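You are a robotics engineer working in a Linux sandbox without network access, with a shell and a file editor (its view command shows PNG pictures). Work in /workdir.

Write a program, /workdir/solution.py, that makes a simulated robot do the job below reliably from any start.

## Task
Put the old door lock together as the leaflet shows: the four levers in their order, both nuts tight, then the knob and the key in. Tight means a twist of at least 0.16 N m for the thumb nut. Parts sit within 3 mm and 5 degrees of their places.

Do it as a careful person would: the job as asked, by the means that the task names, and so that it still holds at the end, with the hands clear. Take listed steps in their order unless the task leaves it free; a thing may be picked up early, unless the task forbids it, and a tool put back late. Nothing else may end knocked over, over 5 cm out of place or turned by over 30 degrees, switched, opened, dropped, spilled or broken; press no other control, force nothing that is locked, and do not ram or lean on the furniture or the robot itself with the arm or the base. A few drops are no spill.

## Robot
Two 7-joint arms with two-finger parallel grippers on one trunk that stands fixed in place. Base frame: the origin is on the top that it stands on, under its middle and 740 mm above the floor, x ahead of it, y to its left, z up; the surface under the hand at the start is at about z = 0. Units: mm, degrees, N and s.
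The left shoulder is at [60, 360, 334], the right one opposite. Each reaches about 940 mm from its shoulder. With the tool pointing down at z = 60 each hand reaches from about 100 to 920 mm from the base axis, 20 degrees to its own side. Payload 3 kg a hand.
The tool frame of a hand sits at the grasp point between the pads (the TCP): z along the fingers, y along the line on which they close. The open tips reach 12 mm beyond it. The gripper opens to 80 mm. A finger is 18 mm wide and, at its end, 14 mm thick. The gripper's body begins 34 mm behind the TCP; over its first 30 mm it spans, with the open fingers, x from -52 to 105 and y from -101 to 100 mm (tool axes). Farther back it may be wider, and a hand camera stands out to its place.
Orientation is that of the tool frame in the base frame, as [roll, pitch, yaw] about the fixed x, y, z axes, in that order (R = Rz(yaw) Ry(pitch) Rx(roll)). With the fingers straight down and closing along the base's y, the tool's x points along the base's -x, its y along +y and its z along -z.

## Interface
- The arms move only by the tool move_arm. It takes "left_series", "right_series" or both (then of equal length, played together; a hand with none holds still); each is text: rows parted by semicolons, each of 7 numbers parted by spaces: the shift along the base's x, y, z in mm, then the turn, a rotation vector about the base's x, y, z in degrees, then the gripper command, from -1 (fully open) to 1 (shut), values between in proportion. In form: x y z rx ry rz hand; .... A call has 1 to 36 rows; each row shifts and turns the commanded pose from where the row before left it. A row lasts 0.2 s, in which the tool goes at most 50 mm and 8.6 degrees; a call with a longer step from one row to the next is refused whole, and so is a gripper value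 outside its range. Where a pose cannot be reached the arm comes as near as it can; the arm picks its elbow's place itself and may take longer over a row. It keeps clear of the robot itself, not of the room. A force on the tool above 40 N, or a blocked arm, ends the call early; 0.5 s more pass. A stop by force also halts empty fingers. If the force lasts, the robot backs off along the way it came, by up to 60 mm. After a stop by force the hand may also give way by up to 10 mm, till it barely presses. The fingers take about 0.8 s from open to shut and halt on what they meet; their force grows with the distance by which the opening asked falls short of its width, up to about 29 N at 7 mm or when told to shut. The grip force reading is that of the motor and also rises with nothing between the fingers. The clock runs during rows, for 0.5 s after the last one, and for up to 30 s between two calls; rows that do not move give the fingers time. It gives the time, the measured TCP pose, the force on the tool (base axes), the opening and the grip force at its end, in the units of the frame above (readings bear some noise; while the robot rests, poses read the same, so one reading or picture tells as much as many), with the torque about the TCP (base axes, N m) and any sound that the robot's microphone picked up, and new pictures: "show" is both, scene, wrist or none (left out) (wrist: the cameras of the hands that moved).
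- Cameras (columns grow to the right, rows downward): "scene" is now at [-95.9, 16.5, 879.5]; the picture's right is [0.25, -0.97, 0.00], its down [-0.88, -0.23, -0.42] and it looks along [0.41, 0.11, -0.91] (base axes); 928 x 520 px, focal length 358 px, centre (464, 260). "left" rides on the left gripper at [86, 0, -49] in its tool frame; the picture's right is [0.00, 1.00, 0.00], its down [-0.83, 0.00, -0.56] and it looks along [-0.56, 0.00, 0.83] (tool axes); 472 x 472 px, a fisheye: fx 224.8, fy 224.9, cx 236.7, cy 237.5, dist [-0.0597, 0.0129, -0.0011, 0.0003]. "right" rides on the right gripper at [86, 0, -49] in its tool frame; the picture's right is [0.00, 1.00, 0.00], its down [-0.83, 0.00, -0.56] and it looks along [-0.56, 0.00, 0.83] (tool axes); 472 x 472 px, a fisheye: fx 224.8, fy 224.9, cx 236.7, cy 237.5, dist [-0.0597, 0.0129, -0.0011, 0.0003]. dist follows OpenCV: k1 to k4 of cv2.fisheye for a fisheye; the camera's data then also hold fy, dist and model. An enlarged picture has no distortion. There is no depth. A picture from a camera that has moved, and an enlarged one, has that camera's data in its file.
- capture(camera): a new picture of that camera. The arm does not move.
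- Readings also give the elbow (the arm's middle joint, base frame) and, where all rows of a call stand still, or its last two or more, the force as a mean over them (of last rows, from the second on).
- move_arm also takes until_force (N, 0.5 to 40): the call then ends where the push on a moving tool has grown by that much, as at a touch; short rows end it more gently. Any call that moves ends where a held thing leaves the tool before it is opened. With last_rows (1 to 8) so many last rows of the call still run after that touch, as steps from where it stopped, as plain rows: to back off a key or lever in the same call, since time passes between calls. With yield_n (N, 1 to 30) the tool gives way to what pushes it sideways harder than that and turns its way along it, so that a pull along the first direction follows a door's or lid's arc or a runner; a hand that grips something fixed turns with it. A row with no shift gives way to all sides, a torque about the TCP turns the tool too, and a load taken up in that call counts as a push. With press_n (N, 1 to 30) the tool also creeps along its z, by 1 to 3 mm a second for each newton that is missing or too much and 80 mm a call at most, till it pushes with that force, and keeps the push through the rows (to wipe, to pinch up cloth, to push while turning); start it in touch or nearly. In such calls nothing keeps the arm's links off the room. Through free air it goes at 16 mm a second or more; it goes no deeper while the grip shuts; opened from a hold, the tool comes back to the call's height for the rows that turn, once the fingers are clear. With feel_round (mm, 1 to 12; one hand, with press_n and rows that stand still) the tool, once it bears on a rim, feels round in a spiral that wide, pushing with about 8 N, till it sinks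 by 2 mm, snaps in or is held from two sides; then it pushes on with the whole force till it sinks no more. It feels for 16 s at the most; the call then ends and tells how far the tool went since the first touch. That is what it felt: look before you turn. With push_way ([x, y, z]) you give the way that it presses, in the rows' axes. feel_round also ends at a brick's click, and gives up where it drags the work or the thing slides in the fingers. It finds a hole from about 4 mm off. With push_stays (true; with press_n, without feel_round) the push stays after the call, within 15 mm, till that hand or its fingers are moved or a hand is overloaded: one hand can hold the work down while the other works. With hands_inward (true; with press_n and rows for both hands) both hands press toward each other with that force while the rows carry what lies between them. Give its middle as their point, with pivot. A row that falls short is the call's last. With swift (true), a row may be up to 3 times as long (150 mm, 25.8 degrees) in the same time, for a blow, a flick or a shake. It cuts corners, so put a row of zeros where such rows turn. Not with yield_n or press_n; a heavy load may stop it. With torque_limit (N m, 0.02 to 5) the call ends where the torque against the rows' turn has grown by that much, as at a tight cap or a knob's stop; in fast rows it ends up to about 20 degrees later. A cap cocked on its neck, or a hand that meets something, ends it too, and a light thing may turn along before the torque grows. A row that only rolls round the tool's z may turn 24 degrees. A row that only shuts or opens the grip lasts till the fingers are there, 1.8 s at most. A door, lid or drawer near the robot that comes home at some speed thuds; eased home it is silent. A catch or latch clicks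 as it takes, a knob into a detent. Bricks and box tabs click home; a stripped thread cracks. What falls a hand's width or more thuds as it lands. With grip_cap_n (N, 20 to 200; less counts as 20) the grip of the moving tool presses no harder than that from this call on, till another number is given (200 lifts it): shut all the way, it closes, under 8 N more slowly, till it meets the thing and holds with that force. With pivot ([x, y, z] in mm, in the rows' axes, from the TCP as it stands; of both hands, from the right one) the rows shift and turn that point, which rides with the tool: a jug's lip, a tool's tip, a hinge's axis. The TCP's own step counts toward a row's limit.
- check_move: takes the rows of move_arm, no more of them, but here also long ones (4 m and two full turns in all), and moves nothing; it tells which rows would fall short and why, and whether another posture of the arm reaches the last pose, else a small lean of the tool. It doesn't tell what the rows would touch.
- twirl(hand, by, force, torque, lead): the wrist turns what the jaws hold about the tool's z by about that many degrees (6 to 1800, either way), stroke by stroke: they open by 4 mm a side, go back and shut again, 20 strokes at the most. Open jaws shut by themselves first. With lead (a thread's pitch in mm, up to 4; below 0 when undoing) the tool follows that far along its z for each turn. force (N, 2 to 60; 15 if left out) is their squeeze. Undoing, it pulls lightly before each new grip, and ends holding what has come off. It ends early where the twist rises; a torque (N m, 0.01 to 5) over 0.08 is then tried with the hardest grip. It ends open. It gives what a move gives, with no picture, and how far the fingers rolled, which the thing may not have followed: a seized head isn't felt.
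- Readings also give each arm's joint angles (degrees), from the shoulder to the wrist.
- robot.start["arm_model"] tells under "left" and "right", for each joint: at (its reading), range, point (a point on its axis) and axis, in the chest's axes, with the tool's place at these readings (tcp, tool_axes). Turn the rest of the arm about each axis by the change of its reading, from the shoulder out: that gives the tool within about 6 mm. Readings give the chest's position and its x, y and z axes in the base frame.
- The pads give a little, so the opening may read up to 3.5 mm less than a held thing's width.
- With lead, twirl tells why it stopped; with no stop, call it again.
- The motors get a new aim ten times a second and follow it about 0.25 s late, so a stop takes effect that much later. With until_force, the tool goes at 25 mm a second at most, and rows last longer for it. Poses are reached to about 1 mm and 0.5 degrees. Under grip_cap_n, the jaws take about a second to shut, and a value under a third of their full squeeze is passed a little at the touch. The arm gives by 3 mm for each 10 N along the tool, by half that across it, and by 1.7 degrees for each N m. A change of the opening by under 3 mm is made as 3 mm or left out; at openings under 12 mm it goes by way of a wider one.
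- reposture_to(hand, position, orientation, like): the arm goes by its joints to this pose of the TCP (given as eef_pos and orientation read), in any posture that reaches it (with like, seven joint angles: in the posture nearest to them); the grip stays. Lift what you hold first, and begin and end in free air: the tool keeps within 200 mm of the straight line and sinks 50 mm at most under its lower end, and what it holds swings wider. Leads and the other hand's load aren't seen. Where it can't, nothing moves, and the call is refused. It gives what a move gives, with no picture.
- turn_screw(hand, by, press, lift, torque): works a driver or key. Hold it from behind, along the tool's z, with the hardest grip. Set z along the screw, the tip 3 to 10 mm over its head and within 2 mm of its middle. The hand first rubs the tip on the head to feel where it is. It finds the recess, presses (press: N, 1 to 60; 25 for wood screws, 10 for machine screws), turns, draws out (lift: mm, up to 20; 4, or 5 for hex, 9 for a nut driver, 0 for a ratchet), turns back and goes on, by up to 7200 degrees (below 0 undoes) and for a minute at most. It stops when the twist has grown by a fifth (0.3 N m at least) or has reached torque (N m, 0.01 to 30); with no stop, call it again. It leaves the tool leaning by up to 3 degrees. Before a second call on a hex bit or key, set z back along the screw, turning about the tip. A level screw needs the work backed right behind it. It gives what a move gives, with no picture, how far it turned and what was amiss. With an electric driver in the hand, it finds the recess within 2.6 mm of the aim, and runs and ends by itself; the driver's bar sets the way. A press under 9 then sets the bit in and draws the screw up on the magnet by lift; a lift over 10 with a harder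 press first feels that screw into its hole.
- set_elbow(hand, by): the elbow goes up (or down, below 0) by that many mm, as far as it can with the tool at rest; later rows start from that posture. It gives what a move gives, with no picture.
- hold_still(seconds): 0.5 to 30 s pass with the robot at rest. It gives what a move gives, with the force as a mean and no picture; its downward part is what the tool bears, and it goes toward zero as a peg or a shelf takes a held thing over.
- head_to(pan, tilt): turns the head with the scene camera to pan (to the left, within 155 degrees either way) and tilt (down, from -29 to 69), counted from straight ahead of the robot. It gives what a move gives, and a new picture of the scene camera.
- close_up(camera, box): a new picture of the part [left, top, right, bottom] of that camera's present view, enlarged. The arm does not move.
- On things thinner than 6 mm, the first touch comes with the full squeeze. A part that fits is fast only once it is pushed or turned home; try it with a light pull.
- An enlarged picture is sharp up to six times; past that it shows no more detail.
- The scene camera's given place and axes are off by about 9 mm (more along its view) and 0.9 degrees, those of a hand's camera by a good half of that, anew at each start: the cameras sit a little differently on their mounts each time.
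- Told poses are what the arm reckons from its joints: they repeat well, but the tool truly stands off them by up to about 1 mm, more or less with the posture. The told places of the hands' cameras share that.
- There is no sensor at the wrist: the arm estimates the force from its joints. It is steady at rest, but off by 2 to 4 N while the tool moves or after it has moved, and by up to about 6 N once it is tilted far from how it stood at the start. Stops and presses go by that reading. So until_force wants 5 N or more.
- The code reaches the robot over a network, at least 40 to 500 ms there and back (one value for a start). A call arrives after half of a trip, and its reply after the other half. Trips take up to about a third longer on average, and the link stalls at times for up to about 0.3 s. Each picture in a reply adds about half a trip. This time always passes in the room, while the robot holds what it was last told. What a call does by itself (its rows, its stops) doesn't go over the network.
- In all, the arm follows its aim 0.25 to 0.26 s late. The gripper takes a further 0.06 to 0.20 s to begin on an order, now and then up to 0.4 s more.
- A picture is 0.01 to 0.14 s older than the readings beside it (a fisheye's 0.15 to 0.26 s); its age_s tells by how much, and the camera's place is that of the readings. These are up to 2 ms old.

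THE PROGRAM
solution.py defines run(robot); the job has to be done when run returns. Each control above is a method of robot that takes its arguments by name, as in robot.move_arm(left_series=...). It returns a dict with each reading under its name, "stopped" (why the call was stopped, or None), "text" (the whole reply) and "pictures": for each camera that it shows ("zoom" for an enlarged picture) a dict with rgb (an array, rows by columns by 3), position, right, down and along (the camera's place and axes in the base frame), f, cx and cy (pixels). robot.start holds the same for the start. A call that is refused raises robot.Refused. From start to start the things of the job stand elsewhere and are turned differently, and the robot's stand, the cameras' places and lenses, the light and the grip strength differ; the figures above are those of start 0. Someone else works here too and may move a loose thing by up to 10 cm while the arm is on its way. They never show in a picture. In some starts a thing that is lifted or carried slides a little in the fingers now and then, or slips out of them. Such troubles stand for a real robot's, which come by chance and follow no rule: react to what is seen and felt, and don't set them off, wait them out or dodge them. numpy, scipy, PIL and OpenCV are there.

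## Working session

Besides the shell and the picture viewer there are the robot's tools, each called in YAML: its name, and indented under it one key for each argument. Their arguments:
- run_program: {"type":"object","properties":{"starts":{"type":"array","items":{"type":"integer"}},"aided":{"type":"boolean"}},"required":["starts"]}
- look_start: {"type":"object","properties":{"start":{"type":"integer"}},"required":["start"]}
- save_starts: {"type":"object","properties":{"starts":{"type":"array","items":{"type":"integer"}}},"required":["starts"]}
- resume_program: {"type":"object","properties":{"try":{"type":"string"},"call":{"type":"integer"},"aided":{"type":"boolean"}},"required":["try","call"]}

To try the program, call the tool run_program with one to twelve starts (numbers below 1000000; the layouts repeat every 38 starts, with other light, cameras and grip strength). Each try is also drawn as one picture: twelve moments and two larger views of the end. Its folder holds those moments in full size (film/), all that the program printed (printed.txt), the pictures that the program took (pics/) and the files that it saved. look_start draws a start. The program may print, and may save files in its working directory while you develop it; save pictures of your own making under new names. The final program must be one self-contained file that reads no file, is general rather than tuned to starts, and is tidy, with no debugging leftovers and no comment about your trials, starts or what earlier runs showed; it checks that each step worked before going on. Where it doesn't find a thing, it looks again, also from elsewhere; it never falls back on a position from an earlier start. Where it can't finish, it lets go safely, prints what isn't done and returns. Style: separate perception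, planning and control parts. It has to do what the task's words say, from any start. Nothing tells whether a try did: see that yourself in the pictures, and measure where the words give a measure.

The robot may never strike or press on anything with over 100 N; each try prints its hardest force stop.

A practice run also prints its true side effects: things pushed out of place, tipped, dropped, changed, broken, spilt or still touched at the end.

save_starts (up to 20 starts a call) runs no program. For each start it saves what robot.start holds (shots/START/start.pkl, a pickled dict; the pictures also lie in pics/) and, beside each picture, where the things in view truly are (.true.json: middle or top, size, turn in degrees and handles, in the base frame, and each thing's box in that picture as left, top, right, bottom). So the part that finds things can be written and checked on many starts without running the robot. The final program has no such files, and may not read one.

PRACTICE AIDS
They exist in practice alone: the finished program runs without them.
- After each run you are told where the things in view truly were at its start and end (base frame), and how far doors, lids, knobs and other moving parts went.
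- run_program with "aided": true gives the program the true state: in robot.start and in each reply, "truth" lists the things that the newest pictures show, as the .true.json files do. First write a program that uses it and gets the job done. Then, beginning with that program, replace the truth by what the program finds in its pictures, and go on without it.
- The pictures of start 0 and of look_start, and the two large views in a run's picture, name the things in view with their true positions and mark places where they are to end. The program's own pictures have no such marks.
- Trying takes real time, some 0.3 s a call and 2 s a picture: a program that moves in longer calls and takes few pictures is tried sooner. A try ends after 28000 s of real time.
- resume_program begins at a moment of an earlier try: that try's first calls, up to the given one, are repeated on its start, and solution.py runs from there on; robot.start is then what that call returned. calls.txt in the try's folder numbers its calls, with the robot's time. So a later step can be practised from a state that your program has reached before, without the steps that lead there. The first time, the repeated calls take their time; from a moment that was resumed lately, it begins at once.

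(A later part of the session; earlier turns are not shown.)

```bash
cd /workdir; cat src/a_head.py src/b_geo.py src/c_parts.py
```

```text
"""Puts the old door lock together as its leaflet shows.

Parts of this file: shapes (what the things look like), perception (where they are),
planning (how an arm can take and bring them), control (moving the robot) and the job.
Lengths are mm and angles degrees; a pose is a 4 x 4 matrix in the base frame.
"""
import contextlib
import functools
import heapq
import itertools
from collections import namedtuple

import cv2
import numpy as np
from scipy.optimize import least_squares
from scipy.spatial import ConvexHull, cKDTree
from scipy.spatial.transform import Rotation

X, Y, Z = np.eye(3)
HANDS = ('left', 'right')


class Trouble(Exception):
    """Something did not work out; the text says what."""


class NoWay(Trouble):
    """An arm cannot be brought where it is needed."""


class Lost(Trouble):
    """A thing is not found anywhere."""


def shift(x=0.0, y=0.0, z=0.0):
    pose = np.eye(4)
    pose[:3, 3] = x, y, z
    return pose


def spin(vector):
    """The pose that turns by a rotation vector, given in degrees."""
    pose = np.eye(4)
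    pose[:3, :3] = Rotation.from_rotvec(np.radians(vector)).as_matrix()
    return pose


def roll(angle):
    return spin([angle, 0, 0])


def pitch(angle):
    return spin([0, angle, 0])


def yaw(angle):
    return spin([0, 0, angle])


def inverse(pose):
    return np.linalg.inv(pose)


def carry(pose, points):
    """Points moved by one pose, or by each of a stack of poses."""
    moved = np.atleast_2d(points) @ np.swapaxes(pose[..., :3, :3], -1, -2) + pose[..., None, :3, 3]
    return moved[..., 0, :] if np.ndim(points) == 1 else moved


def nudged(pose, step):
    """The pose shifted by step[:3] and turned about its own origin by step[3:], in base axes."""
    result = spin(step[3:]) @ pose
    result[:3, 3] = pose[:3, 3] + step[:3]
    return result


def step_between(start, end):
    """The step that nudged() needs to bring start to end."""
    turn = Rotation.from_matrix(end[:3, :3] @ start[:3, :3].T).as_rotvec()
    return np.concatenate([end[:3, 3] - start[:3, 3], np.degrees(turn)])


def turn_between(start, end):
    """The angle between two poses, or between stacks of them."""
    trace = np.sum(start[..., :3, :3] * end[..., :3, :3], axis=(-1, -2))
    return np.degrees(np.arccos(np.clip((trace - 1) / 2, -1, 1)))


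def heading(pose):
    return np.degrees(np.arctan2(pose[1, 0], pose[0, 0]))


def lean(pose):
    """How far the pose's z stands from upright."""
    return np.degrees(np.arccos(np.clip(pose[..., 2, 2], -1, 1)))


def norm(vectors):
    return np.linalg.norm(vectors, axis=-1)


def unit(vectors):
    return vectors / np.maximum(norm(vectors), 1e-9)[..., None]


def soft_step(values, start, end):
    return np.clip((values - start) / (end - start), 0, 1)


def lattice(*axes):
    return np.stack(np.meshgrid(*axes, indexing='ij'), -1).reshape(-1, len(axes))


def thinned(items, count):
    """At most so many of the items, spread evenly."""
    return items[np.linspace(0, len(items) - 1, count).astype(int)] if len(items) > count else items


# ---------------------------------------------------------------------------------------------
# Shapes
# ---------------------------------------------------------------------------------------------

class Solid:
    """A convex piece of one material."""

    def __init__(self, points, material):
        points = np.asarray(points, float)
        hull = ConvexHull(points)
        self.material = material
        self.corners = points[hull.vertices]
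        self.planes = np.unique(np.round(hull.equations, 5) + 0.0, axis=0)
        self.triangles = points[hull.simplices]
        self.normals = hull.equations[:, :3]
        self.edges = [(*points[np.delete(hull.simplices[i], k)], self.normals[i], self.normals[j])
                      for i, others in enumerate(hull.neighbors) for k, j in enumerate(others)
                      if j > i and self.normals[i] @ self.normals[j] < 0.9999]

    def distance(self, points):
        """How far points lie outside; below zero they lie inside."""
        return (points @ self.planes[:, :3].T + self.planes[:, 3]).max(-1)

    def hides(self, points, eye):
        outside = points @ self.planes[:, :3].T + self.planes[:, 3] + 0.2
        rate = (eye - points) @ self.planes[:, :3].T
        crossing = -outside / np.where(np.abs(rate) < 1e-9, 1e-9, rate)
        entry = np.where(rate <= -1e-9, crossing, 0).max(1)
        leave = np.where(rate > -1e-9, crossing, 1).min(1)
        return np.maximum(entry, 0) < np.minimum(leave, 1)


def circle(x, y, radius, sides=24):
    angles = np.arange(sides) * 2 * np.pi / sides
    return np.column_stack([x + radius * np.cos(angles), y + radius * np.sin(angles)])


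def rectangle(x0, x1, y0, y1):
    return np.array([(x0, y0), (x1, y0), (x1, y1), (x0, y1)], float)


def rounded(x0, x1, y0, y1, radius):
    centres = rectangle(x0 + radius, x1 - radius, y0 + radius, y1 - radius)
    return np.concatenate([circle(x, y, radius, 16) for x, y in centres])


def raised(outline, z):
    return np.column_stack([outline, np.full(len(outline), float(z))])


def prism(outline, z0, z1, material):
    return Solid(np.concatenate([raised(outline, z0), raised(outline, z1)]), material)


def block(x0, x1, y0, y1, z0, z1, material):
    return prism(rectangle(x0, x1, y0, y1), z0, z1, material)


def lathed(x, y, profile, material, sides=24):
    """A round piece about an upright axis; the profile lists (radius, z)."""
    return Solid(np.concatenate([raised(circle(x, y, r, sides), z) for r, z in profile]), material)


class Shape:
    """A thing made of solids, with holes (anticlockwise outline, z of the rim, +1 up or -1 down).

    It holds points along its edges and points on its faces, to compare with pictures."""

    def __init__(self, solids, holes=(), spacing=2.0):
        self.solids = solids
        self.corners = np.concatenate([solid.corners for solid in solids])
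        self.middle = (self.corners.min(0) + self.corners.max(0)) / 2
        self.radius = norm(self.corners - self.middle).max()
        self._sample_edges(holes, spacing)
        self._sample_faces(holes, 1.3 * spacing)
        self.cloud = np.concatenate([self.points, self.skin])

    def _sample_edges(self, holes, spacing):
        edges = [(*edge, solid.material) for solid in self.solids for edge in solid.edges]
        for outline, z, facing in holes:
            rim = raised(np.asarray(outline, float), z)
            material = min(self.solids, key=lambda solid: solid.distance(rim).mean()).material
            for a, b in zip(rim, np.roll(rim, -1, 0)):
                wall = np.cross([0, 0, 1], b - a) / norm(b - a)
                edges.append((a, b, np.array([0, 0, facing]), wall, material))
        rim_start = sum(len(solid.edges) for solid in self.solids)
        rows = []
        for k, (a, b, first, second, material) in enumerate(edges):
            count = int(np.ceil(norm(b - a) / spacing))
            rows += [(a + (b - a) * (i + 0.5) / count, (b - a) / norm(b - a), first, second,
                      norm(b - a) / count / spacing, k >= rim_start, material) for i in range(count)]
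        columns = [np.array(column) for column in zip(*rows)]
        points, _, first, second, _, rims, _ = columns
        keep = rims | np.all([self.distance(points + a * first + b * second) > -0.05
                              for a, b in ((0.2, 0.2), (0.3, -0.15), (-0.15, 0.3))], 0)
        (self.points, self.tangents, self.first, self.second, self.shares, self.rims,
         self.materials) = (column[keep] for column in columns)
        self.sharp = np.sum(self.first * self.second, 1) < 0.8

    def _sample_faces(self, holes, spacing):
        random = np.random.default_rng(0)
        points, normals, materials = [], [], []
        for solid in self.solids:
            a, b, c = solid.triangles.transpose(1, 0, 2)
            filled = np.cumsum(norm(np.cross(b - a, c - a)) / 2 / spacing ** 2)
            which = np.searchsorted(filled, np.arange(0.5, filled[-1]))
            weights = random.dirichlet([1, 1, 1], len(which))
            points.append(np.einsum('ij,ijk->ik', weights, solid.triangles[which]))
            normals.append(solid.normals[which])
            materials += [solid.material] * len(which)
        points, normals = np.concatenate(points), np.concatenate(normals)
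        keep = self.distance(points + 0.3 * normals) > 0.1
        for outline, z, _ in holes:
            contour = np.asarray(outline, np.float32)
            for k in np.flatnonzero(np.abs(points[:, 2] - z) < 0.1):
                keep[k] &= cv2.pointPolygonTest(contour, tuple(points[k, :2]), False) < 0
        self.skin, self.skin_normals = points[keep], normals[keep]
        self.skin_materials = np.array(materials)[keep]

    def distance(self, points):
        return np.min([solid.distance(points) for solid in self.solids], 0)

    def hides(self, points, eye):
        return np.any([solid.hides(points, eye) for solid in self.solids], 0)

    def edges_seen(self, eye):
        """Which edge points show from an eye (in the shape's frame), and whether they are outline."""
        sight = eye - self.points
        first, second = np.sum(self.first * sight, 1) > 0, np.sum(self.second * sight, 1) > 0
        outline = first != second
        seen = np.flatnonzero(np.where(self.rims, first, outline | (self.sharp & first & second)))
        seen = seen[~self.hides(self.points[seen], eye)]
        return seen, outline[seen] | self.rims[seen]

    def skin_seen(self, eye):
        sight = eye - self.skin
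        seen = np.flatnonzero(np.sum(self.skin_normals * sight, 1) > 0.25 * norm(sight))
        return seen[~self.hides(self.skin[seen], eye)]


FINGER_TIP = 12.0
FULL_OPENING = 80.0


def across_gripper(profile, half_width, count=2):
    """Points on a piece of the gripper whose outline, seen along the line of closing, is a profile of (x, z)."""
    return np.array([(x, y, z) for x, z in profile for y in np.linspace(-half_width, half_width, count)])


BODY_PROFILE = [(side * x, z) for side in (1, -1) for x, z in ((22, -34), (27, -46), (31, -100))]
BUMP_PROFILE = (-52, -46), (-52, -81), (-26, -46), (-26, -81)
CAMERA_PROFILE = (92, -50), (107, -69), (87, -83), (28, -97), (26, -86), (74, -62)
GRIPPER_BULK = np.concatenate([across_gripper(BODY_PROFILE, 101, 9), across_gripper(BUMP_PROFILE, 18, 3),
                               across_gripper(CAMERA_PROFILE, 21, 3)])
SHUT_PADS = Shape([block(-7.6, 10.2, -9.3, 9.3, -6.5, 8.4, 'black')], spacing=0.8)


@functools.lru_cache(maxsize=None)
def gripper_shape(opening):
    """The gripper in its tool frame, without its camera."""
    solids = [Solid(across_gripper(BODY_PROFILE, 101), 'white'), Solid(across_gripper(BUMP_PROFILE, 18), 'black')]
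    for side in (1, -1):
        inner, outer, root = side * (opening / 2 + np.array([0.3, 15, 27]))
        solids.append(block(-9.3, 9.3, inner, outer, -6.5, FINGER_TIP, 'black'))
        solids.append(Solid(np.concatenate([raised(rectangle(-9.3, 9.3, inner, outer), -6.5),
                                            raised(rectangle(-11, 11, inner, root), -24),
                                            raised(rectangle(-11, 11, inner, root), -34)]), 'white'))
    return Shape(solids, spacing=12)


def gripper_points(opening):
    """Points all over the gripper and its camera."""
    return np.concatenate([thinned(gripper_shape(round(opening)).points, 130), GRIPPER_BULK])


def gripper_clearance(tools, openings, points, stroke=0.0):
    """How near the gripper comes to the points at each tool pose, on its straight way there,
    and while each finger closes by a stroke."""
    x, y, z = np.moveaxis(carry(inverse(tools), points).astype(np.float32), -1, 0)
    beside = np.abs(y) - np.asarray(openings, np.float32)[..., None] / 2
    flare = np.clip(-6.5 - z, 0, 18)
    fingers = np.maximum.reduce([np.abs(x) - 9.3 - 0.1 * flare, -beside - stroke,
                                 beside - 14.7 - 0.65 * flare, z - FINGER_TIP])
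    body = np.maximum.reduce([np.abs(x) - 24 + np.clip(z + 34, -70, 0) / 10, np.abs(y) - 101, z + 34])
    bump = np.maximum.reduce([np.abs(x + 26) - 26, np.abs(y) - 18, z + 46])
    camera = np.maximum.reduce([np.abs(x - 66) - 41, np.abs(y) - 21, z + 50,
                                0.785 * x + 0.62 * z - 41.2, 0.872 * z - 0.489 * x + 88.6])
    return np.minimum(fingers, np.minimum.reduce([body, bump, camera]) - 3).min(-1, initial=50)


def gripper_height(tools, openings):
    """How high the gripper's lowest point is, at each tool pose."""
    up = tools[..., 2, :3]
    fingers = up[..., 2] * FINGER_TIP - 9 * np.abs(up[..., 0]) - np.abs(up[..., 1]) * (openings / 2 + 14.7)
    return tools[..., 2, 3] + np.minimum(fingers, (up @ GRIPPER_BULK.T).min(-1) - 3)


# A place where a thing can be gripped: the pads close along `across` on a point, which lies an inset from
# their tips. It may slide by up to a vector; a round one can be gripped from every `turn` degrees.
Site = namedtuple('Site', 'point across width insets cost slide turn', defaults=(0.0, (0, 0, 0), 180))


def pinch(site, turn, tilt, aside, inset):
    """The tool pose on a site, turned round it, tilted about the line of closing, and off the pads' middle."""
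    along = -Z if abs(site.across[2]) < 0.5 else Y
    frame = shift(*site.point)
    frame[:3, :3] = np.column_stack([np.cross(site.across, along), site.across, along])
    return frame @ yaw(turn) @ pitch(tilt) @ shift(aside, 0, inset - FINGER_TIP)


def plain_pinches(site):
    """Grips (tool pose, width, cost) in even steps all round a site."""
    for turn, tilt in itertools.product(range(0, 360, site.turn), range(0, 360, 15)):
        for rank, inset in enumerate(site.insets):
            aside = 6 * np.clip(((tilt + 45) % 90 - 45) / 25, -1, 1) * (inset < 3)
            yield pinch(site, turn, tilt, aside, inset), site.width, site.cost + rank / 2 + abs(aside) / 12


def odd_pinches(site, count):
    """Grips between those steps and nearer to the rim of the pads, for things in tight places."""
    for turn, tilt, aside, inset, slide in np.random.default_rng(0).random((count, 5)):
        turn = 360 * turn if site.turn < 180 else 180 * round(turn)
        aside, inset = 13 * aside - 6.5, min(*site.insets, 2) + inset * (max(site.insets) + 1)
        by = (2 * slide - 1) * np.array(site.slide)
        yield (shift(*by) @ pinch(site, turn, 360 * tilt, aside, inset), site.width,
               site.cost + norm(by) / 20 + 2 * soft_step(min(9 - abs(aside), inset), 5, 1))


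def resting(shape, down):
    """The pose in which a shape lies on the plane z = 0, on the side that faces most nearly `down`."""
    normals = ConvexHull(shape.corners).equations[:, :3]
    normal = normals[np.argmax(normals @ down)]
    axis = np.cross(normal, -Z)
    return grounded(shape, spin((unit(axis) if norm(axis) > 1e-6 else X)
                                * np.degrees(np.arccos(np.clip(-normal[2], -1, 1)))))


def grounded(shape, pose):
    return shift(z=-carry(pose, shape.corners)[:, 2].min()) @ pose


class Kind:
    """A kind of thing: its shape, the poses that leave it the same (twins), the ways in which it can
    lie (rests, the usual one first; lies, those that need no holder), its usual height and its sites."""

    def __init__(self, shape, twins=(), sides=(), leans=(), height=0.0, sites=(), topples=False):
        self.shape, self.height, self.sites, self.loose = shape, height, sites, bool(sites)
        self.twins = np.array([np.eye(4), *twins])
        self.period = 360 // int(np.sum(lean(self.twins) < 1))
        self.rests = [grounded(shape, np.eye(4))] + [resting(shape, down) for down in sides]
        self.lies = self.rests[1:] if topples else self.rests
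        self.leans = [grounded(shape, pitch(angle)) for angle in leans]
        self.slack = (5, 5, 5, 12, 12, 10) if self.loose else (10, 10, 1, 0.3, 0.3, 5)

    def grips(self):
        return self._fitting(grip for site in self.sites for grip in plain_pinches(site))

    def odd_grips(self):
        return self._fitting(grip for site in self.sites for grip in odd_pinches(site, 9000 // len(self.sites)))

    def _fitting(self, grips):
        points = thinned(self.shape.cloud, 1500)
        return [(tool, width, cost) for tool, width, cost in grips if gripper_clearance(tool, width + 3, points) > 0.5]

    def rested(self, pose, tolerance=2.0):
        """The pose made to lie flat on the table or at the usual height, if it all but does."""
        for rest, twin, height in itertools.product(self.rests, self.twins, (0, self.height)):
            flat = yaw(heading(pose @ inverse(rest @ twin))) @ shift(z=height) @ rest @ twin
            flat[:2, 3] += (carry(pose, self.shape.middle) - carry(flat, self.shape.middle))[:2]
            if norm(carry(flat, self.shape.corners) - carry(pose, self.shape.corners)).max() < tolerance:
                return flat
        return pose


class Thing:
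    """A thing on the table or in a hand; its pose is None while it is not known."""

    def __init__(self, name, kind):
        self.name, self.kind, self.shape = name, kind, kind.shape
        self.pose, self.inspected = None, False

    @property
    def middle(self):
        return carry(self.pose, self.shape.middle)

    @property
    def corners(self):
        return carry(self.pose, self.shape.corners)


# The lock, in the frame of its case: z = 0 is the case's underside and the bolts shoot toward -x.
FLOOR, RIM, COVER_TOP, STUD_TOP = 4.0, 22.0, 25.0, 37.0
PIVOT, KEY_WAY, KNOB_WAY, STUDS = (0, -22), (-28, 5), (40, 0), ((-58, 5.5), (56, -34))
LATCH_WAY = 28.1
BOLT_PLATE, LEVER_PLATE = 3.0, 2.5
JIG_HEIGHT = 12.0
THREAD_PITCH = 1.0


def pin(x, y, radius, z0, z1, material='steel'):
    return lathed(x, y, [(radius, z0), (radius, z1 - 1.1), (radius - 1.1, z1)], material, 16)


def case_kind():
    walls = [(-75, 75, -52.5, -49), (-75, 75, 49, 52.5), (71.5, 75, -49, 49),
             (-75, -71.5, -49, -36), (-75, -71.5, -8, 19), (-75, -71.5, 37, 49)]
    solids = [block(-75, 75, -52.5, 52.5, 0, FLOOR, 'iron')] + [block(*wall, 0, RIM, 'iron') for wall in walls]
    solids += [prism(circle(*KNOB_WAY, 12.2), FLOOR, 7.4, 'iron'), prism(circle(*KEY_WAY, 6.6), FLOOR, 9.3, 'brass'),
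               pin(*PIVOT, 3, FLOOR, 21.4), pin(16, 20.9, 2.5, FLOOR, 15.1), pin(16, 35.3, 2.5, FLOOR, 15.1)]
    for x, y in STUDS:
        solids += [prism(circle(x, y, 4, 16), FLOOR, RIM, 'iron'), pin(x, y, 2.55, RIM, STUD_TOP)]
    holes = [(circle(*KNOB_WAY, 10), 7.4, 1), (circle(*KEY_WAY, 4.7), 9.3, 1)]
    return Kind(Shape(solids, holes), height=JIG_HEIGHT)


def jig_kind():
    solids = [block(-99.4, 99.4, -76.8, 76.8, -JIG_HEIGHT, 0, 'wood')]
    for side in (1, -1):
        solids.append(block(-50, 50, side * 53.8, side * 66.4, 0, 9, 'wood'))
        solids += [block(end * 76, end * 89, side * 40.3, side * 66.3, 0, 9, 'wood') for end in (1, -1)]
    return Kind(Shape(solids, spacing=3))


def dead_bolt_kind():
    shape = Shape([block(-50, -14, -13, 13, 0, 11.3, 'brass'), block(-14, 50, -13, 13, 0, 2.9, 'brass'),
                   pin(2, 0, 2.5, 2.9, 16.3)], [(rectangle(33, 42.9, -3.5, 3.5), 2.9, 1),
                                                (rectangle(33, 42.9, -3.5, 3.5), 0, -1)], 1.5)
    sites = [Site((2, 0, 10.5), Y, 5, (6,)), Site((2, 0, 11), Y, 5, (5,), 2, turn=45),
             Site((-23, 0, 5.7), Y, 26, (4, 1.5), 0.2, (6, 0, 2)), Site((-40, 0, 5.7), Y, 26, (4, 1.5), 1, (7, 0, -2)),
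             Site((-47.5, 0, 8.6), Y, 26, (2.2,), 3), Site((-32, 0, 7), X, 36, (4,), 2, (0, 9, 0)),
             Site((-26, 0, 5.65), Z, 11.3, (9,), 0.5, (9, 0, 0))]
    return Kind(shape, sides=(Y, -Y, Z), sites=sites, leans=(-20, -10, 10, 20))


def lever_kind(material, gate):
    half = [(-23.3, 3.3), (gate - 1.9, 3.3), (gate - 1.9, 5.7), (gate + 1.9, 5.7), (gate + 1.9, 3.3), (-10.6, 3.3)]
    window = [(x, -y) for x, y in half] + half[::-1]
    holes = [(outline, z, facing) for outline in (window, circle(19, 0, 3.45, 16))
             for z, facing in ((LEVER_PLATE, 1), (0, -1))]
    shape = Shape([prism(rounded(-29, 29, -10, 10, 5.4), 0, LEVER_PLATE, material)], holes, 1.5)
    sites = [Site((x, 0, LEVER_PLATE / 2), Y, 20, insets, cost + abs(x - 3) / 10, (abs(x) / 1.5, 0, 0))
             for x in (0, 3, 6.5, -5, 13, -13) for insets, cost in (((4, 2.9), 0), ((0.6,), 5))]
    sites.append(Site((0, 0, LEVER_PLATE / 2), X, 58, (2.9, 0.6), 6))
    return Kind(shape, [shift(z=LEVER_PLATE) @ roll(180)], sites=sites, leans=(-15, 15), height=15)


def follower_kind():
    square = rectangle(-4.13, 4.13, -4.13, 4.13)
    shape = Shape([lathed(0, 0, [(9.05, 0), (9.05, 18.8), (7.55, 20.3)], 'brass', 32),
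                   block(-3.1, 3.1, -21.9, 21.9, 4.9, 9.7, 'brass')], [(square, 20.3, 1), (square, 0, -1)], 1.2)
    sites = [Site((0, 0, 12), X, 18.1, (6.5,), 0, (0, 0, 4)), Site((0, 0, 15), X, 18.1, (3.5,), 0.7, turn=30),
             Site((0, 0, 10.15), Z, 20.3, (6.5,), 1)]
    return Kind(shape, [yaw(180)], (X, Z), sites=sites)


def latch_kind():
    head = [(-71.5, -8), (-38.6, -8), (-38.6, 7.7), (-59.4, 7.7)]
    shape = Shape([prism(np.array(head), 0, 11.7, 'brass'), block(-38.6, 71.5, -3.75, 3.75, 0, 7.6, 'steel'),
                   block(64.3, 71.5, -15.7, -3.75, 0, 11.8, 'steel')], spacing=1.5)
    sites = [Site((x, 0, 3.8), across, 7.5, (2.5, 1), abs(x + 8) / 30, (9, 0, 0))
             for x in (-26, -12, 6, 18, 34, 50) for across in (Y, Z)]
    sites += [Site((-49, 0, 5.85), Y, 15.7, (4, 1.5), 1.5, (7, 0, 0)), Site((-50, 0, 5.85), Z, 11.7, (5,), 1.5),
              Site((67.9, -11, 7), X, 7.2, (4,), 4)]
    return Kind(shape, sides=(Y, -Y, Z), sites=sites, leans=(-9, 9))


def cover_kind():
    x, y = KEY_WAY
    keyhole = [*circle(x, y, 3.94, 12)[np.r_[8:12, 0:5]], (x - 3.3, y + 2.15), (x - 13.5, y + 2.15),
               (x - 13.5, y - 2.15), (x - 3.3, y - 2.15)]
    holes = [(circle(*KNOB_WAY, 9.6), 6.5, 1), (keyhole, 3, 1)] + [(circle(*at, 3.1, 12), 3, 1) for at in STUDS]
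    shape = Shape([block(-75, 75, -52.5, 52.5, 0, 3, 'iron'), block(-6.8, 6.8, -28, 28, 3, 18, 'iron'),
                   lathed(*KNOB_WAY, [(18.6, 3), (18.6, 5.5), (17.6, 6.5)], 'brass', 32)], holes)
    return Kind(shape, sites=[Site((0, 0, 13), X, 13.6, (5, 2.5), 0, (0, 22, 0)), Site((0, 0, 13), Y, 56, (5, 2.5), 2)])


def nut_kind():
    holes = [(circle(0, 0, 2.85, 16), 15, 1), (circle(0, 0, 3.6, 16), 0, -1)]
    shape = Shape([prism(circle(0, 0, 12.3, 32), 4, 15, 'brass'), prism(circle(0, 0, 7), 0, 4, 'brass')], holes, 1.2)
    return Kind(shape, [yaw(angle) for angle in range(30, 360, 30)], (X, Z),
                sites=[Site((0, 0, 9.5), X, 24.6, (4.3,), 0, (0, 0, 2.5), 30)])


SPINDLE = Shape([block(-3.7, 3.7, -3.7, 3.7, 0, 19, 'mirror')], spacing=0.6)


def knob_kind():
    angles = np.radians(np.arange(-75, 76, 15))
    head = np.column_stack([24.5 * np.cos(angles) ** 0.78,
                            52.05 + 12.7 * np.sign(angles) * np.abs(np.sin(angles)) ** 0.78])
    shape = Shape([*SPINDLE.solids,
                   lathed(0, 0, [(11.85, 19), (11.85, 22.2), (8.9, 27.7)], 'brass'),
                   prism(circle(0, 0, 8.9), 27.7, 45, 'brass'), lathed(0, 0, head, 'white', 32)], spacing=1.5)
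    return Kind(shape, [yaw(90), yaw(180), yaw(270)], (unit(np.array([1, 0, -0.37])), Z),
                sites=[Site((0, 0, 52), X, 49, (8,), turn=15)])


def key_kind():
    angles = np.linspace(0, 2 * np.pi, 15)[:, None]
    outward, sideways = circle(10.45, 0, 2.72, 6).T
    ring = np.stack([outward * np.cos(angles), sideways + 0 * angles, 62.5 + outward * np.sin(angles)], -1)
    solids = [prism(circle(0, 0, 3.2, 16), 0, 51, 'mirror'), block(-12.5, -3, -1.3, 1.3, 5, 19.5, 'mirror')]
    solids += [Solid(ring[k:k + 2].reshape(-1, 3), 'mirror') for k in range(len(ring) - 1)]
    sites = [Site((0, 0, 62.5), Y, 4.7, (8, 4)), Site((0, 0, 62.5), X, 26, (6, 1.5), 3),
             Site((0, 0, 40), X, 6.4, (2.2,), 2)]
    return Kind(Shape(solids, spacing=1.2), sides=(Y, -Y), sites=sites, topples=True)


def socket_shape():
    """The follower's top, as it shows through the cover."""
    square = rectangle(-4.13, 4.13, -4.13, 4.13)
    return Shape([prism(circle(0, 0, 7.55), 20.2, 20.3, 'brass')], [(square, 20.3, 1)], 0.6)


def board_kind():
    rails = [block(-135, 135, y - 3, y + 3, 8, 15, 'wood') for y in (20, -20)]
    return Kind(Shape([block(-150, 150, -60, 60, 0, 8, 'wood')] + rails, spacing=3), [yaw(180)])


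KEY_IN_BLOCK = shift(48, 0, 5)


def key_block_kind():
    return Kind(Shape([block(-80, 80, -30, 30, 0, 25, 'wood'), prism(circle(-40, 0, 5.3, 16), 24, 25.25, 'hole')]))


LEAFLET_FACE = shift(y=-96) @ roll(np.degrees(np.arctan2(265, 96 + 38)))


def leaflet_kind():
    """The tent that the leaflet forms, with a margin."""
    outline = (-104, 0), (102, 0), (32, 270), (44, 270)
    return Kind(Shape([Solid([(x, y, z) for x in (-218, 218) for y, z in outline], 'paper')], spacing=8))


def trunk_kind(shoulders):
    """The robot's own fixed parts: the feet of its arms and the mast of its head."""
    solids = [prism(circle(0, 0, 58), 0, 25, 'iron'),
              Solid(np.concatenate([raised(circle(0, 0, 34, 8), 0), raised(circle(-40, 0, 34, 8), 800)]), 'iron')]
    for x, y, z in shoulders:
        solids += [prism(np.concatenate([circle(x, y, 78), circle(x - 70, y, 85)]), 0, 140, 'white'),
                   prism(circle(x, y, 68), 140, z, 'white'),
                   lathed(x, y, [(70, z - 100), (120, z - 40), (120, z + 40), (70, z + 90)], 'white')]
    return Kind(Shape(solids, spacing=10))
```

```bash
cd /workdir; cat src/d_see.py
```

```text
# ---------------------------------------------------------------------------------------------
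# Perception
# ---------------------------------------------------------------------------------------------

def camera_pose(picture):
    pose = shift(*picture['position'])
    axes = np.column_stack([picture['right'], picture['down'], picture['along']])
    pose[:3, :3] = Rotation.from_matrix(axes).as_matrix()
    return pose


class Camera:
    """A hand's fisheye camera, with the correction that its told place needs."""
    WIDEST = 1.25

    def __init__(self, hand, picture, tool):
        self.hand = hand
        self.told = inverse(tool) @ camera_pose(picture)
        self.correction = np.eye(4)
        self.matrix = np.array([[picture['f'], 0, picture['cx']], [0, picture['fy'], picture['cy']], [0, 0, 1.0]])
        self.bend = np.array(picture['dist'], float)

    @property
    def mount(self):
        return self.told @ self.correction

    def box(self, tool, points, margin):
        """The part of the fisheye picture whose enlargement shows the points and a margin round them."""
        seen = carry(inverse(tool @ self.mount), points)
        depth = np.maximum(seen[:, 2:], 20)
        low, high = ((seen[:, :2] - margin) / depth).min(0), ((seen[:, :2] + margin) / depth).max(0)
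        low, high = np.clip([low, high], -self.WIDEST, self.WIDEST)
        half = max((high - low).max() / 2, 0.16)
        middle = np.clip((low + high) / 2, half - self.WIDEST, self.WIDEST - half)
        wanted = np.concatenate([middle - half, middle + half])

        def miss(box):
            corners = cv2.fisheye.undistortPoints(rectangle(*box[[0, 2, 1, 3]])[None], self.matrix, self.bend)[0]
            return np.concatenate([corners.min(0), corners.max(0)]) - wanted

        first = cv2.fisheye.distortPoints(wanted.reshape(1, 2, 2), self.matrix, self.bend).ravel()
        return [int(round(value)) for value in least_squares(miss, first).x]


def tints(rgb, blur):
    """How bright, how yellow and how ruddy each pixel is."""
    red, green, blue = np.moveaxis(np.log(cv2.GaussianBlur(rgb.astype(np.float32), (0, 0), blur) + 4), -1, 0)
    return green, green - blue, red - green - 0.3 * (green - blue)


def likeness(rgb):
    """For each material, how much each pixel looks like it, from 0 to 255."""
    bright, yellow, ruddy = tints(rgb, 0.7)
    grey, golden, copper = 1 - soft_step(yellow, 0.17, 0.3), soft_step(yellow, 0.48, 0.68), soft_step(ruddy, 0.22, 0.35)
    wood = (1 - grey) * (1 - golden) * (1 - copper)
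    light = bright - np.median(bright[wood > 0.5] if np.mean(wood > 0.5) > 0.05 else bright)
    maps = {'brass': golden * (1 - copper), 'copper': copper, 'wood': wood, 'paper': grey,
            'steel': grey * soft_step(light, -0.75, -0.45), 'white': grey * soft_step(light, -0.45, -0.15),
            'black': grey * soft_step(light, -0.3, -0.6), 'hole': soft_step(light, -0.6, -1.0),
            'iron': soft_step(yellow, 0.22, 0.08) * soft_step(light, 0.1, -0.2),
            'mirror': np.maximum(grey, 0.6 * (1 - copper))}
    return {material: (255 * alike).astype(np.uint8) for material, alike in maps.items()}


class View:
    """An enlarged picture, with the pose and the opening of the gripper that took it."""
    DIRECTIONS = 8

    def __init__(self, picture, camera, tool, opening):
        self.camera, self.tool, self.blinds = camera, tool, [(gripper_shape(round(opening)), tool)]
        self.told = camera_pose(picture)
        self.focal = picture['f']
        self.centre = np.array([picture['cx'], picture['cy']]) - 0.5
        self.rgb = np.asarray(picture['rgb'])
        self.size = np.array(self.rgb.shape[1::-1])
        self.lab = cv2.GaussianBlur(cv2.cvtColor(self.rgb.astype(np.float32) / 255, cv2.COLOR_RGB2Lab), (0, 0), 0.8)
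        self.faint = 0.6 + np.median(norm(np.diff(self.lab, axis=0)))
        self._spread_edges = {}

    @property
    def pose(self):
        return self.told @ self.camera.correction

    @property
    def eye(self):
        return self.pose[:3, 3]

    def project(self, points):
        """The pixels of points and their depths."""
        seen = carry(inverse(self.pose), points)
        depth = np.maximum(seen[..., 2], 1.0)
        return self.centre + self.focal * seen[..., :2] / depth[..., None], depth

    def inside(self, pixels):
        return np.all((pixels > 3) & (pixels < self.size - 4), -1)

    def shows(self, points, others):
        """Which points lie in the picture, hidden neither by the gripper nor by other things."""
        shown = self.inside(self.project(points)[0])
        for shape, pose in self.blinds + [(thing.shape, thing.pose) for thing in others]:
            local, eye = carry(inverse(pose), points), carry(inverse(pose), self.eye)
            near = shown & (norm(np.cross(unit(local - eye), shape.middle - eye)) < shape.radius)
            if near.any():
                shown[near] = ~shape.hides(local[near], eye)
        return shown

    def open_pixels(self, others):
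        """An image that is 255 where the picture shows the table's plane and nothing hides it."""
        pixels = lattice(np.arange(self.size[1] // 4), np.arange(self.size[0] // 4))[:, ::-1] * 4 + 1.5
        rays = raised((pixels - self.centre) / self.focal, 1) @ self.pose[:3, :3].T
        shown = self.shows(self.eye - rays * self.eye[2] / np.minimum(rays[:, 2:], -0.05), others)
        return cv2.resize(255 * shown.astype(np.uint8).reshape(self.size[::-1] // 4), tuple(self.size))

    def look_up(self, image, pixels, *layers):
        column, row = np.moveaxis(np.clip(np.round(pixels), 0, self.size - 1).astype(int), -1, 0)
        return image[(*layers, row, column)] / 255

    def colours(self):
        return likeness(self.rgb)

    def edges(self):
        """For each direction, how clearly an edge runs that way through each pixel."""
        down, right = np.gradient(self.lab, axis=(0, 1))
        difference, product = np.sum(right ** 2 - down ** 2, -1), np.sum(right * down, -1)
        power = np.hypot(difference, 2 * product)
        along = np.arctan2(2 * product, difference) / 2 + np.pi / 2
        clear = 255 * power / (power + (1.6 * self.faint) ** 2)
        return [(clear * np.cos(along - k * np.pi / self.DIRECTIONS) ** 16).astype(np.uint8)
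                for k in range(self.DIRECTIONS)]

    def edges_within(self, spread):
        if spread not in self._spread_edges:
            disc = cv2.getStructuringElement(cv2.MORPH_ELLIPSE, (2 * spread + 1,) * 2)
            self._spread_edges[spread] = np.array([cv2.blur(cv2.dilate(layer, disc), (spread | 1,) * 2)
                                                   for layer in self.edges])
        return self._spread_edges[spread]


Edges = namedtuple('Edges', 'points normals offsets weights shares pixel')


def shown_edges(view, shape, pose, others):
    seen, _ = shape.edges_seen(carry(inverse(pose), view.eye))
    return seen[view.shows(carry(pose, shape.points[seen]), others)]


def find_edges(view, shape, pose, seen, reach):
    """For the shape's edge points, how far along their normals (base frame) the picture's edges lie."""
    points, tangents = carry(pose, shape.points[seen]), shape.tangents[seen] @ pose[:3, :3].T
    pixels, depth = view.project(points)
    normals = np.cross(unit(points - view.eye), tangents)
    shares, normals = shape.shares[seen] * norm(normals), unit(normals)
    along = unit(view.project(points + 0.1 * tangents)[0] - pixels)
    across = along[:, ::-1] * [-1, 1]
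    scale = np.sum((view.project(points + 0.1 * normals)[0] - pixels) * across, 1) / 0.1
    scale = np.where(np.abs(scale) < 1e-3, 1e-3, scale)
    width = max(reach * np.median(np.abs(scale)), 2.0)
    steps = np.arange(-np.ceil(width) - 1.5, np.ceil(width) + 1.6, 0.5)
    profile = 0
    for aside in (-2, 0, 2):
        grid = ((pixels + aside * along)[:, None] + steps[:, None] * across[:, None]).astype(np.float32)
        profile += cv2.remap(view.lab, grid[..., 0], grid[..., 1], cv2.INTER_LINEAR,
                             borderMode=cv2.BORDER_REPLICATE) / 3
    slope, steps = norm(profile[:, 2:] - profile[:, :-2]), steps[2:-2]
    before, here, after = slope[:, :-2], slope[:, 1:-1], slope[:, 2:]
    appeal = (here > before) * (here >= after) * here / (here + 2 * view.faint) * np.exp(-(steps / width) ** 2)
    best = np.arange(len(seen)), appeal.argmax(1)
    before, here, after, found = before[best], here[best], after[best], appeal[best] > 0
    offsets = steps[best[1]] + found * 0.25 * (before - after) / np.minimum(before - 2 * here + after, -1e-6)
    weights = found * here ** 2 / (here ** 2 + view.faint ** 2)
    return Edges(points, normals, offsets / scale, weights, shares, np.median(depth) / view.focal)


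def fit(shape, pose, views, others, slack, reach, frame=None):
    """The pose near the given one in which the shape's edges lie on those of the views.

    slack tells how far it may have shifted along and turned about the axes of a frame (if none is
    given, those of the base at the shape's middle); reach is how far off its edges may lie."""
    if frame is None:
        frame = shift(*carry(pose, shape.middle))
    start, step = inverse(frame) @ pose, np.zeros(6)
    reaches = [*np.geomspace(max(reach, 0.6), 0.6, 3 + int(2 * np.log(1 + reach))), 0.5]
    for count, reach in enumerate(reaches):
        if count % 3 == 0:
            sights = [(view, shown_edges(view, shape, pose, others)) for view in views]
        moved = frame @ nudged(np.eye(4), step)
        stiffness = np.diag(1 / np.square(slack))
        pull = -stiffness @ step
        for view, seen in sights:
            if len(seen) > 5:
                edges = find_edges(view, shape, pose, seen, reach)
                doubt = 0.1 + 0.3 * edges.pixel
                weights = edges.weights * edges.shares / (1 + (edges.offsets / (0.3 * reach + doubt / 2)) ** 2) ** 2
                weights *= min(1, 60 / edges.shares.sum()) / doubt ** 2
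                torque = np.radians(np.cross(edges.points - moved[:3, 3], edges.normals))
                rates = np.hstack([edges.normals @ frame[:3, :3], torque @ frame[:3, :3]])
                stiffness += rates.T @ (rates * weights[:, None])
                pull += rates.T @ (edges.offsets * weights)
        step += np.linalg.solve(stiffness, pull)
        pose = frame @ nudged(np.eye(4), step) @ start
    return pose


def merit(edges, colours):
    return edges * (0.25 + 0.75 * colours)


def support(shape, pose, view, others):
    """How well a view bears out a pose, from 0 to 1, and which share of the shape it shows."""
    eye = carry(inverse(pose), view.eye)
    seen, skin = shown_edges(view, shape, pose, others), shape.skin_seen(eye)
    if len(seen) < 8 or not len(skin):
        return 0.0, 0.0
    edges = find_edges(view, shape, pose, seen, 0.6)
    close = np.exp(-(edges.offsets / (0.3 + edges.pixel)) ** 2)
    points = carry(pose, shape.skin[skin])
    shown = view.shows(points, others)
    pixels, materials = view.project(points[shown])[0], shape.skin_materials[skin][shown]
    colours = sum(view.look_up(view.colours[material], pixels[materials == material]).sum()
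                  for material in set(materials))
    return merit(np.average(edges.weights * close, weights=edges.shares), colours / max(shown.sum(), 1)), shown.mean()


@functools.lru_cache(maxsize=4096)
def samples_seen(shape, offset):
    """48 edge points and a few points on the faces that show from an eye so far off the shape's middle."""
    eye = shape.middle + offset
    seen, _ = shape.edges_seen(eye)
    lengths = np.cumsum(shape.shares[seen] * norm(np.cross(unit(shape.points[seen] - eye), shape.tangents[seen])))
    return seen[np.searchsorted(lengths, (np.arange(48) + 0.5) / 48 * lengths[-1])], thinned(shape.skin_seen(eye), 32)


def rough_ratings(shape, poses, view, blur):
    """A quick rating of many poses, which forgives `blur` mm."""
    middles = carry(poses, shape.middle)
    pixels, depth = view.project(middles)
    ratings = np.zeros((len(poses), 2))
    within = np.flatnonzero(view.inside(pixels))
    if not len(within):
        return ratings[:, 0]
    maps = view.edges_within(max(1, round(blur * view.focal / np.median(depth[within]))))
    eyes = np.einsum('nji,nj->ni', poses[within, :3, :3], view.eye - middles[within])
    aspects = np.round(3 * unit(eyes)).astype(int) @ [1, 8, 64]
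    grain = 2 ** np.round(np.log2(np.median(depth[within]) / 4))
    for aspect in np.unique(aspects):
        group = within[aspects == aspect]
        seen, skin = samples_seen(shape, tuple(np.round(eyes[aspects == aspect].mean(0) / grain) * grain))
        points = np.concatenate([shape.points[seen], shape.points[seen] + shape.tangents[seen], shape.skin[skin]])
        on_edge, ahead, on_skin = np.split(view.project(carry(poses[group], points))[0], [48, 96], axis=1)
        run = ahead - on_edge
        layers = np.round(np.arctan2(run[..., 1], run[..., 0]) / np.pi * view.DIRECTIONS).astype(int) % view.DIRECTIONS
        ratings[group, 0] = np.where(view.inside(on_edge), view.look_up(maps, on_edge, layers), 0.3).mean(1)
        for material in set(shape.skin_materials[skin]):
            spots = on_skin[:, shape.skin_materials[skin] == material]
            alike = np.where(view.inside(spots), view.look_up(view.colours[material], spots), 0.5)
            ratings[group, 1] += alike.sum(1) / len(skin)
    return merit(*ratings.T)


def belief(shape, pose, views, others):
    """How well the views from the two best places bear out a pose; one that shows little of it counts less."""
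    scores = {}
    for view in views:
        score, shown = support(shape, pose, view, others)
        if shown > 0.25:
            place = tuple(np.round(view.tool[:3, 3]))
            scores[place] = max(scores.get(place, 0), score * soft_step(shown, -0.2, 0.6))
    return np.mean(sorted(scores.values())[-2:]) if scores else 0.0


def sunk_into(shape, pose, others):
    """Whether a shape in this pose would be deep in the table or in other things."""
    points = carry(pose, thinned(shape.skin - 1.2 * shape.skin_normals, 60))
    inside = points[:, 2] < -4
    for thing in others:
        inside |= thing.shape.distance(carry(inverse(thing.pose), points)) < -0.5
    return inside.mean() > 0.2


def variants(pose, frame, steps):
    """The pose after each of some steps (shift and turn) that are given in a frame."""
    moves = np.tile(np.eye(4), (len(steps), 1, 1))
    moves[:, :3, :3] = Rotation.from_rotvec(np.radians(steps[:, 3:])).as_matrix()
    moves[:, :3, 3] = steps[:, :3]
    return frame @ moves @ inverse(frame) @ pose


def distinct(shape, poses, ratings, count, apart):
    """The best rated poses, leaving out those that lie close to a better one."""
    order = np.argsort(-ratings)[:3000]
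    marks = carry(poses[order], thinned(shape.corners, 8))
    chosen, left = [], np.arange(len(order))
    while len(left) and len(chosen) < count:
        chosen.append(order[left[0]])
        left = left[norm(marks[left] - marks[left[0]]).max(1) > apart]
    return chosen


def telling_points(shape, rest):
    """A few points on top of a lying shape whose colours set it off from wood, the most telling first."""
    skin = shape.skin_seen(carry(inverse(rest), 1000 * Z))
    skin = skin[shape.skin_materials[skin] != 'wood']
    if not len(skin):
        return []
    points, materials = carry(rest, shape.skin[skin]), shape.skin_materials[skin]
    main = 'brass' if np.mean(materials == 'brass') > 0.2 else max(set(materials), key=list(materials).count)
    chosen = [np.argmin(norm(points - points[materials == main].mean(0)) + 1000 * (materials != main))]
    middles = 0.85 * points + 0.15 * points.mean(0)
    while len(chosen) < 7:
        chosen.append(norm(points[:, None] - points[chosen]).min(1).argmax())
    chosen[1:] = [norm(points - middles[k]).argmin() for k in chosen[1:]]
    return [(points[k], materials[k]) for k in chosen]


def guesses(kind, view, others, area, rests, step):
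    """Poses within an area (x0, x1, y0, y1) in which the view shows the kind's colours."""
    cells = lattice(np.arange(*area[:2], step), np.arange(*area[2:], step), [0])
    angles = np.linspace(0, kind.period, int(np.radians(kind.period) * kind.shape.radius / step) + 1, endpoint=False)
    turns = np.array([yaw(angle) for angle in angles])
    found, likelihoods = [], []
    for rest in rests:
        rest = shift(z=kind.height) @ rest
        marks = telling_points(kind.shape, rest) or [(carry(rest, kind.shape.middle), 'wood')]
        anchor, material = marks[0]
        pixels = view.project(cells + anchor * Z)[0]
        spots = cells[view.inside(pixels) & (view.look_up(view.colours[material], pixels) > 0.65)]
        spots = spots[view.shows(spots + (anchor[2] + 2) * Z, others)]
        turned = turns if np.allclose(rest[2, 2], 1) else np.concatenate(
            [yaw(angle) @ turns for angle in range(0, 360, kind.period)])
        turned = turned @ shift(*-anchor[:2]) @ rest
        likely = np.zeros((len(spots), len(turned)))
        for point, material in marks:
            pixels = view.project(spots[:, None] + carry(turned @ inverse(rest), point))[0]
            likely += np.where(view.inside(pixels), view.look_up(view.colours[material], pixels), 0.5) / len(marks)
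        spot, turn = np.nonzero(likely > 0.5)
        best = np.argsort(-likely[spot, turn])[:40000]
        poses = turned[turn[best]]
        poses[:, :3, 3] += spots[spot[best]]
        found.append(poses)
        likelihoods.append(likely[spot[best], turn[best]])
    return np.concatenate(found)[np.argsort(-np.concatenate(likelihoods))[:40000]]


def polished(kind, pose, view, views, others, step):
    """The poses that a guess from one view leads to, when it is made to fit that view and then all views."""
    shape = kind.shape
    fine = np.linspace(-0.8, 0.8, 5) * step
    poses = variants(pose, shift(*carry(pose, shape.middle)),
                     lattice(fine, fine, [0], [0], [0], np.degrees(fine / shape.radius)))
    pose = poses[rough_ratings(shape, poses, view, step / 3).argmax()]
    if kind.loose:
        sight = unit(view.eye - carry(pose, shape.middle))
        poses = np.array([shift(*sight * by) @ pose for by in np.arange(-20, 36, 1.5) / max(sight[2], 0.5)])
        poses = poses[carry(poses, shape.corners)[..., 2].min(1) > -3]
        pose = poses[sum(rough_ratings(shape, poses, other, step / 3) for other in views).argmax()]
    poses = [pose]
    if kind.leans:
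        frame = shift(*carry(pose, shape.middle)) @ yaw(heading(pose))
        tilted = np.concatenate([shift(*sight * by) @ variants(pose, frame, lattice(
            [0], [0], [0], range(-30, 31, 10), range(-20, 21, 4), [0])) for by in range(-12, 13, 3)])
        poses.append(tilted[sum(rough_ratings(shape, tilted, other, step / 3) for other in views).argmax()])
    return [fit(shape, pose, views, others, kind.slack, step) for pose in poses]


def search(kind, views, others, area, rests, count=5):
    """The poses that a thing of this kind most likely has, as (belief, pose)."""
    step = np.clip(kind.shape.radius / 13, 2.5, 12)
    poses, ratings, sources = [], [], []
    for view in views:
        guessed = guesses(kind, view, others, area, rests, step)
        rated = rough_ratings(kind.shape, guessed, view, 0.6 * step)
        for k in distinct(kind.shape, guessed, rated, 2 * count, 3 * step):
            if not sunk_into(kind.shape, guessed[k], others):
                poses.append(guessed[k])
                ratings.append(rated[k])
                sources.append(view)
    found = []
    for k in distinct(kind.shape, np.array(poses), np.array(ratings), count, 2 * step) if poses else ():
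        near = [view for view in views
                if view is sources[k] or view.inside(view.project(carry(poses[k], kind.shape.middle))[0])]
        found += [(belief(kind.shape, pose, near, others), pose)
                  for pose in polished(kind, poses[k], sources[k], near, others, step)
                  if not sunk_into(kind.shape, pose, others)]
    return found


def best_fit(shape, pose, views, others, frame, slack, steps, blur):
    """The best of fits that start from the pose itself and from its most promising variants."""
    poses = variants(pose, frame, steps)
    ratings = sum(rough_ratings(shape, poses, view, blur) for view in views)
    starts = [(pose, 1.0, 1.04)] + [(poses[k], 1.5 * blur, 1.0) for k in distinct(shape, poses, ratings, 2, 2 * blur)]
    fits = [(fit(shape, start, views, others, slack, reach, frame), favour) for start, reach, favour in starts]
    return max(((favour * belief(shape, pose, views, others), pose) for pose, favour in fits), key=lambda item: item[0])


def table_extent(views, others):
    """The rectangle (x0, x1, y0, y1) round the table top: where the views show the tint of the wood ahead."""
    xs, ys = np.arange(-200, 1000, 10), np.arange(-1000, 1001, 10)
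    cells = lattice(xs, ys, [0])
    ahead = np.all(np.abs(cells[:, :2] - [300, 0]) < [200, 400], 1)
    alike, seen = np.zeros((2, len(cells)))
    for view in views:
        pixels, shown = view.project(cells)[0], view.shows(cells, others)
        tint = 255 * view.look_up(np.dstack(tints(view.rgb, 2)[1:]), pixels)
        sample = shown & ahead & (view.look_up(view.colours['wood'], pixels) > 0.5)
        if sample.sum() > 300:
            alike += shown & (norm(tint - np.median(tint[sample], 0)) < 0.11)
            seen += shown
    gain = ((alike - 0.25 * seen) / np.maximum(seen, 1)).reshape(len(xs), len(ys))

    def best_run(values):
        sums = np.concatenate([[0], np.cumsum(values)])
        return slice(*np.unravel_index(np.triu(sums - sums[:, None]).argmax(), (len(sums),) * 2))

    columns = best_run(gain[(xs > 100) & (xs < 500)].sum(0))
    rows = best_run(gain[:, columns].sum(1))
    return (*xs[rows][[0, -1]], *ys[columns][[0, -1]])


def find_leaflet(views, area, others):
    """The leaflet's pose, by where paper borders on wood along its front sheet; and how clearly it does."""
    foot = [(x, 0, 0, -1) for x in np.linspace(-195, 195, 12)]
    sides = [(side * 210, up, side, 0) for side in (1, -1) for up in np.linspace(20, 130, 6)]
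    border = np.array(foot + sides)
    pose, ranges = yaw(-90), [np.arange(*area[:2], 20), np.arange(*area[2:], 20), range(-40, 41, 5)]
    for gap in (16, 7, 3):
        poses = np.array([yaw(angle) @ shift(*-pose[:3, 3]) @ pose for angle in ranges[2]])
        places = pose[:3, 3] + lattice(*ranges[:2], [0])
        contrast, seen = np.zeros((2, len(places), len(poses), len(border)), np.float32)
        for view in views:
            paper, wood = view.colours['paper'], view.colours['wood']
            shown = view.open_pixels(others)
            for k, turned in enumerate(poses):
                inner, outer = (view.project(places[:, None] + carry(turned @ LEAFLET_FACE, raised(
                    border[:, :2] + side * gap * border[:, 2:], 0)))[0] for side in (-1, 1))
                both = view.look_up(shown, inner) * view.look_up(shown, outer)
                contrast[:, k] += both * view.look_up(paper, inner) * view.look_up(wood, outer)
                seen[:, k] += both
        ratings = (contrast / (seen + 0.3)).mean(-1)
        place, turn = np.unravel_index(ratings.argmax(), ratings.shape)
        pose = shift(*places[place]) @ poses[turn]
        ranges = [np.linspace(-1.5, 1.5, 9) * gap] * 2 + [np.linspace(-0.4, 0.4, 9) * gap]
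    return min(2 * ratings.max(), 1), pose


def find_pads(view, reach):
    """Where a view shows its own hand's shut pads, in the camera's frame; or None."""
    view.blinds, span = [], np.linspace(-reach, reach, 9)
    score, pose = best_fit(SHUT_PADS, view.tool, [view], [], view.tool, (3, 3, 3, 0.3, 0.3, 0.3),
                           lattice(span, span, span, [0], [0], [0]), 0.8)
    log('pads', score, step_between(np.eye(4), inverse(view.tool) @ pose))  #dev
    return carry(inverse(view.pose), pose[:3, 3]) if score > 0.4 else None


def calibrate(cameras, sightings, pose, pads):
    """Corrects the cameras' mounts so that their sightings (view, pose) of a level thing agree,
    and so that each sees its hand's pads where they are."""
    relative = [(view, inverse(view.pose) @ seen) for view, seen in sightings]

    def unpack(values):
        thing, *mounts = values.reshape(-1, 6)
        return nudged(pose, thing), {camera: nudged(np.eye(4), mount) for camera, mount in zip(cameras, mounts)}

    def misfit(values):
        thing, corrections = unpack(values)
        misses = [step_between(thing, view.told @ corrections[view.camera] @ seen) / [0.6, 0.6, 0.6, 0.3, 0.3, 0.2]
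                  for view, seen in relative]
        misses += [carry(camera.told @ corrections[camera], seen) / [0.5, 0.08, 0.5]
                   for camera, seen in zip(cameras, pads) if seen is not None]
        slack = [30, 30, 0.3, 0.1, 0.1, 5] + [6, 6, 6, 0.7, 0.7, 0.7] * len(cameras)
        return np.concatenate([*misses, values / slack])

    pose, corrections = unpack(least_squares(misfit, np.zeros(6 + 6 * len(cameras)), loss='soft_l1').x)
    for camera, correction in corrections.items():
        camera.correction = correction
    return pose
```

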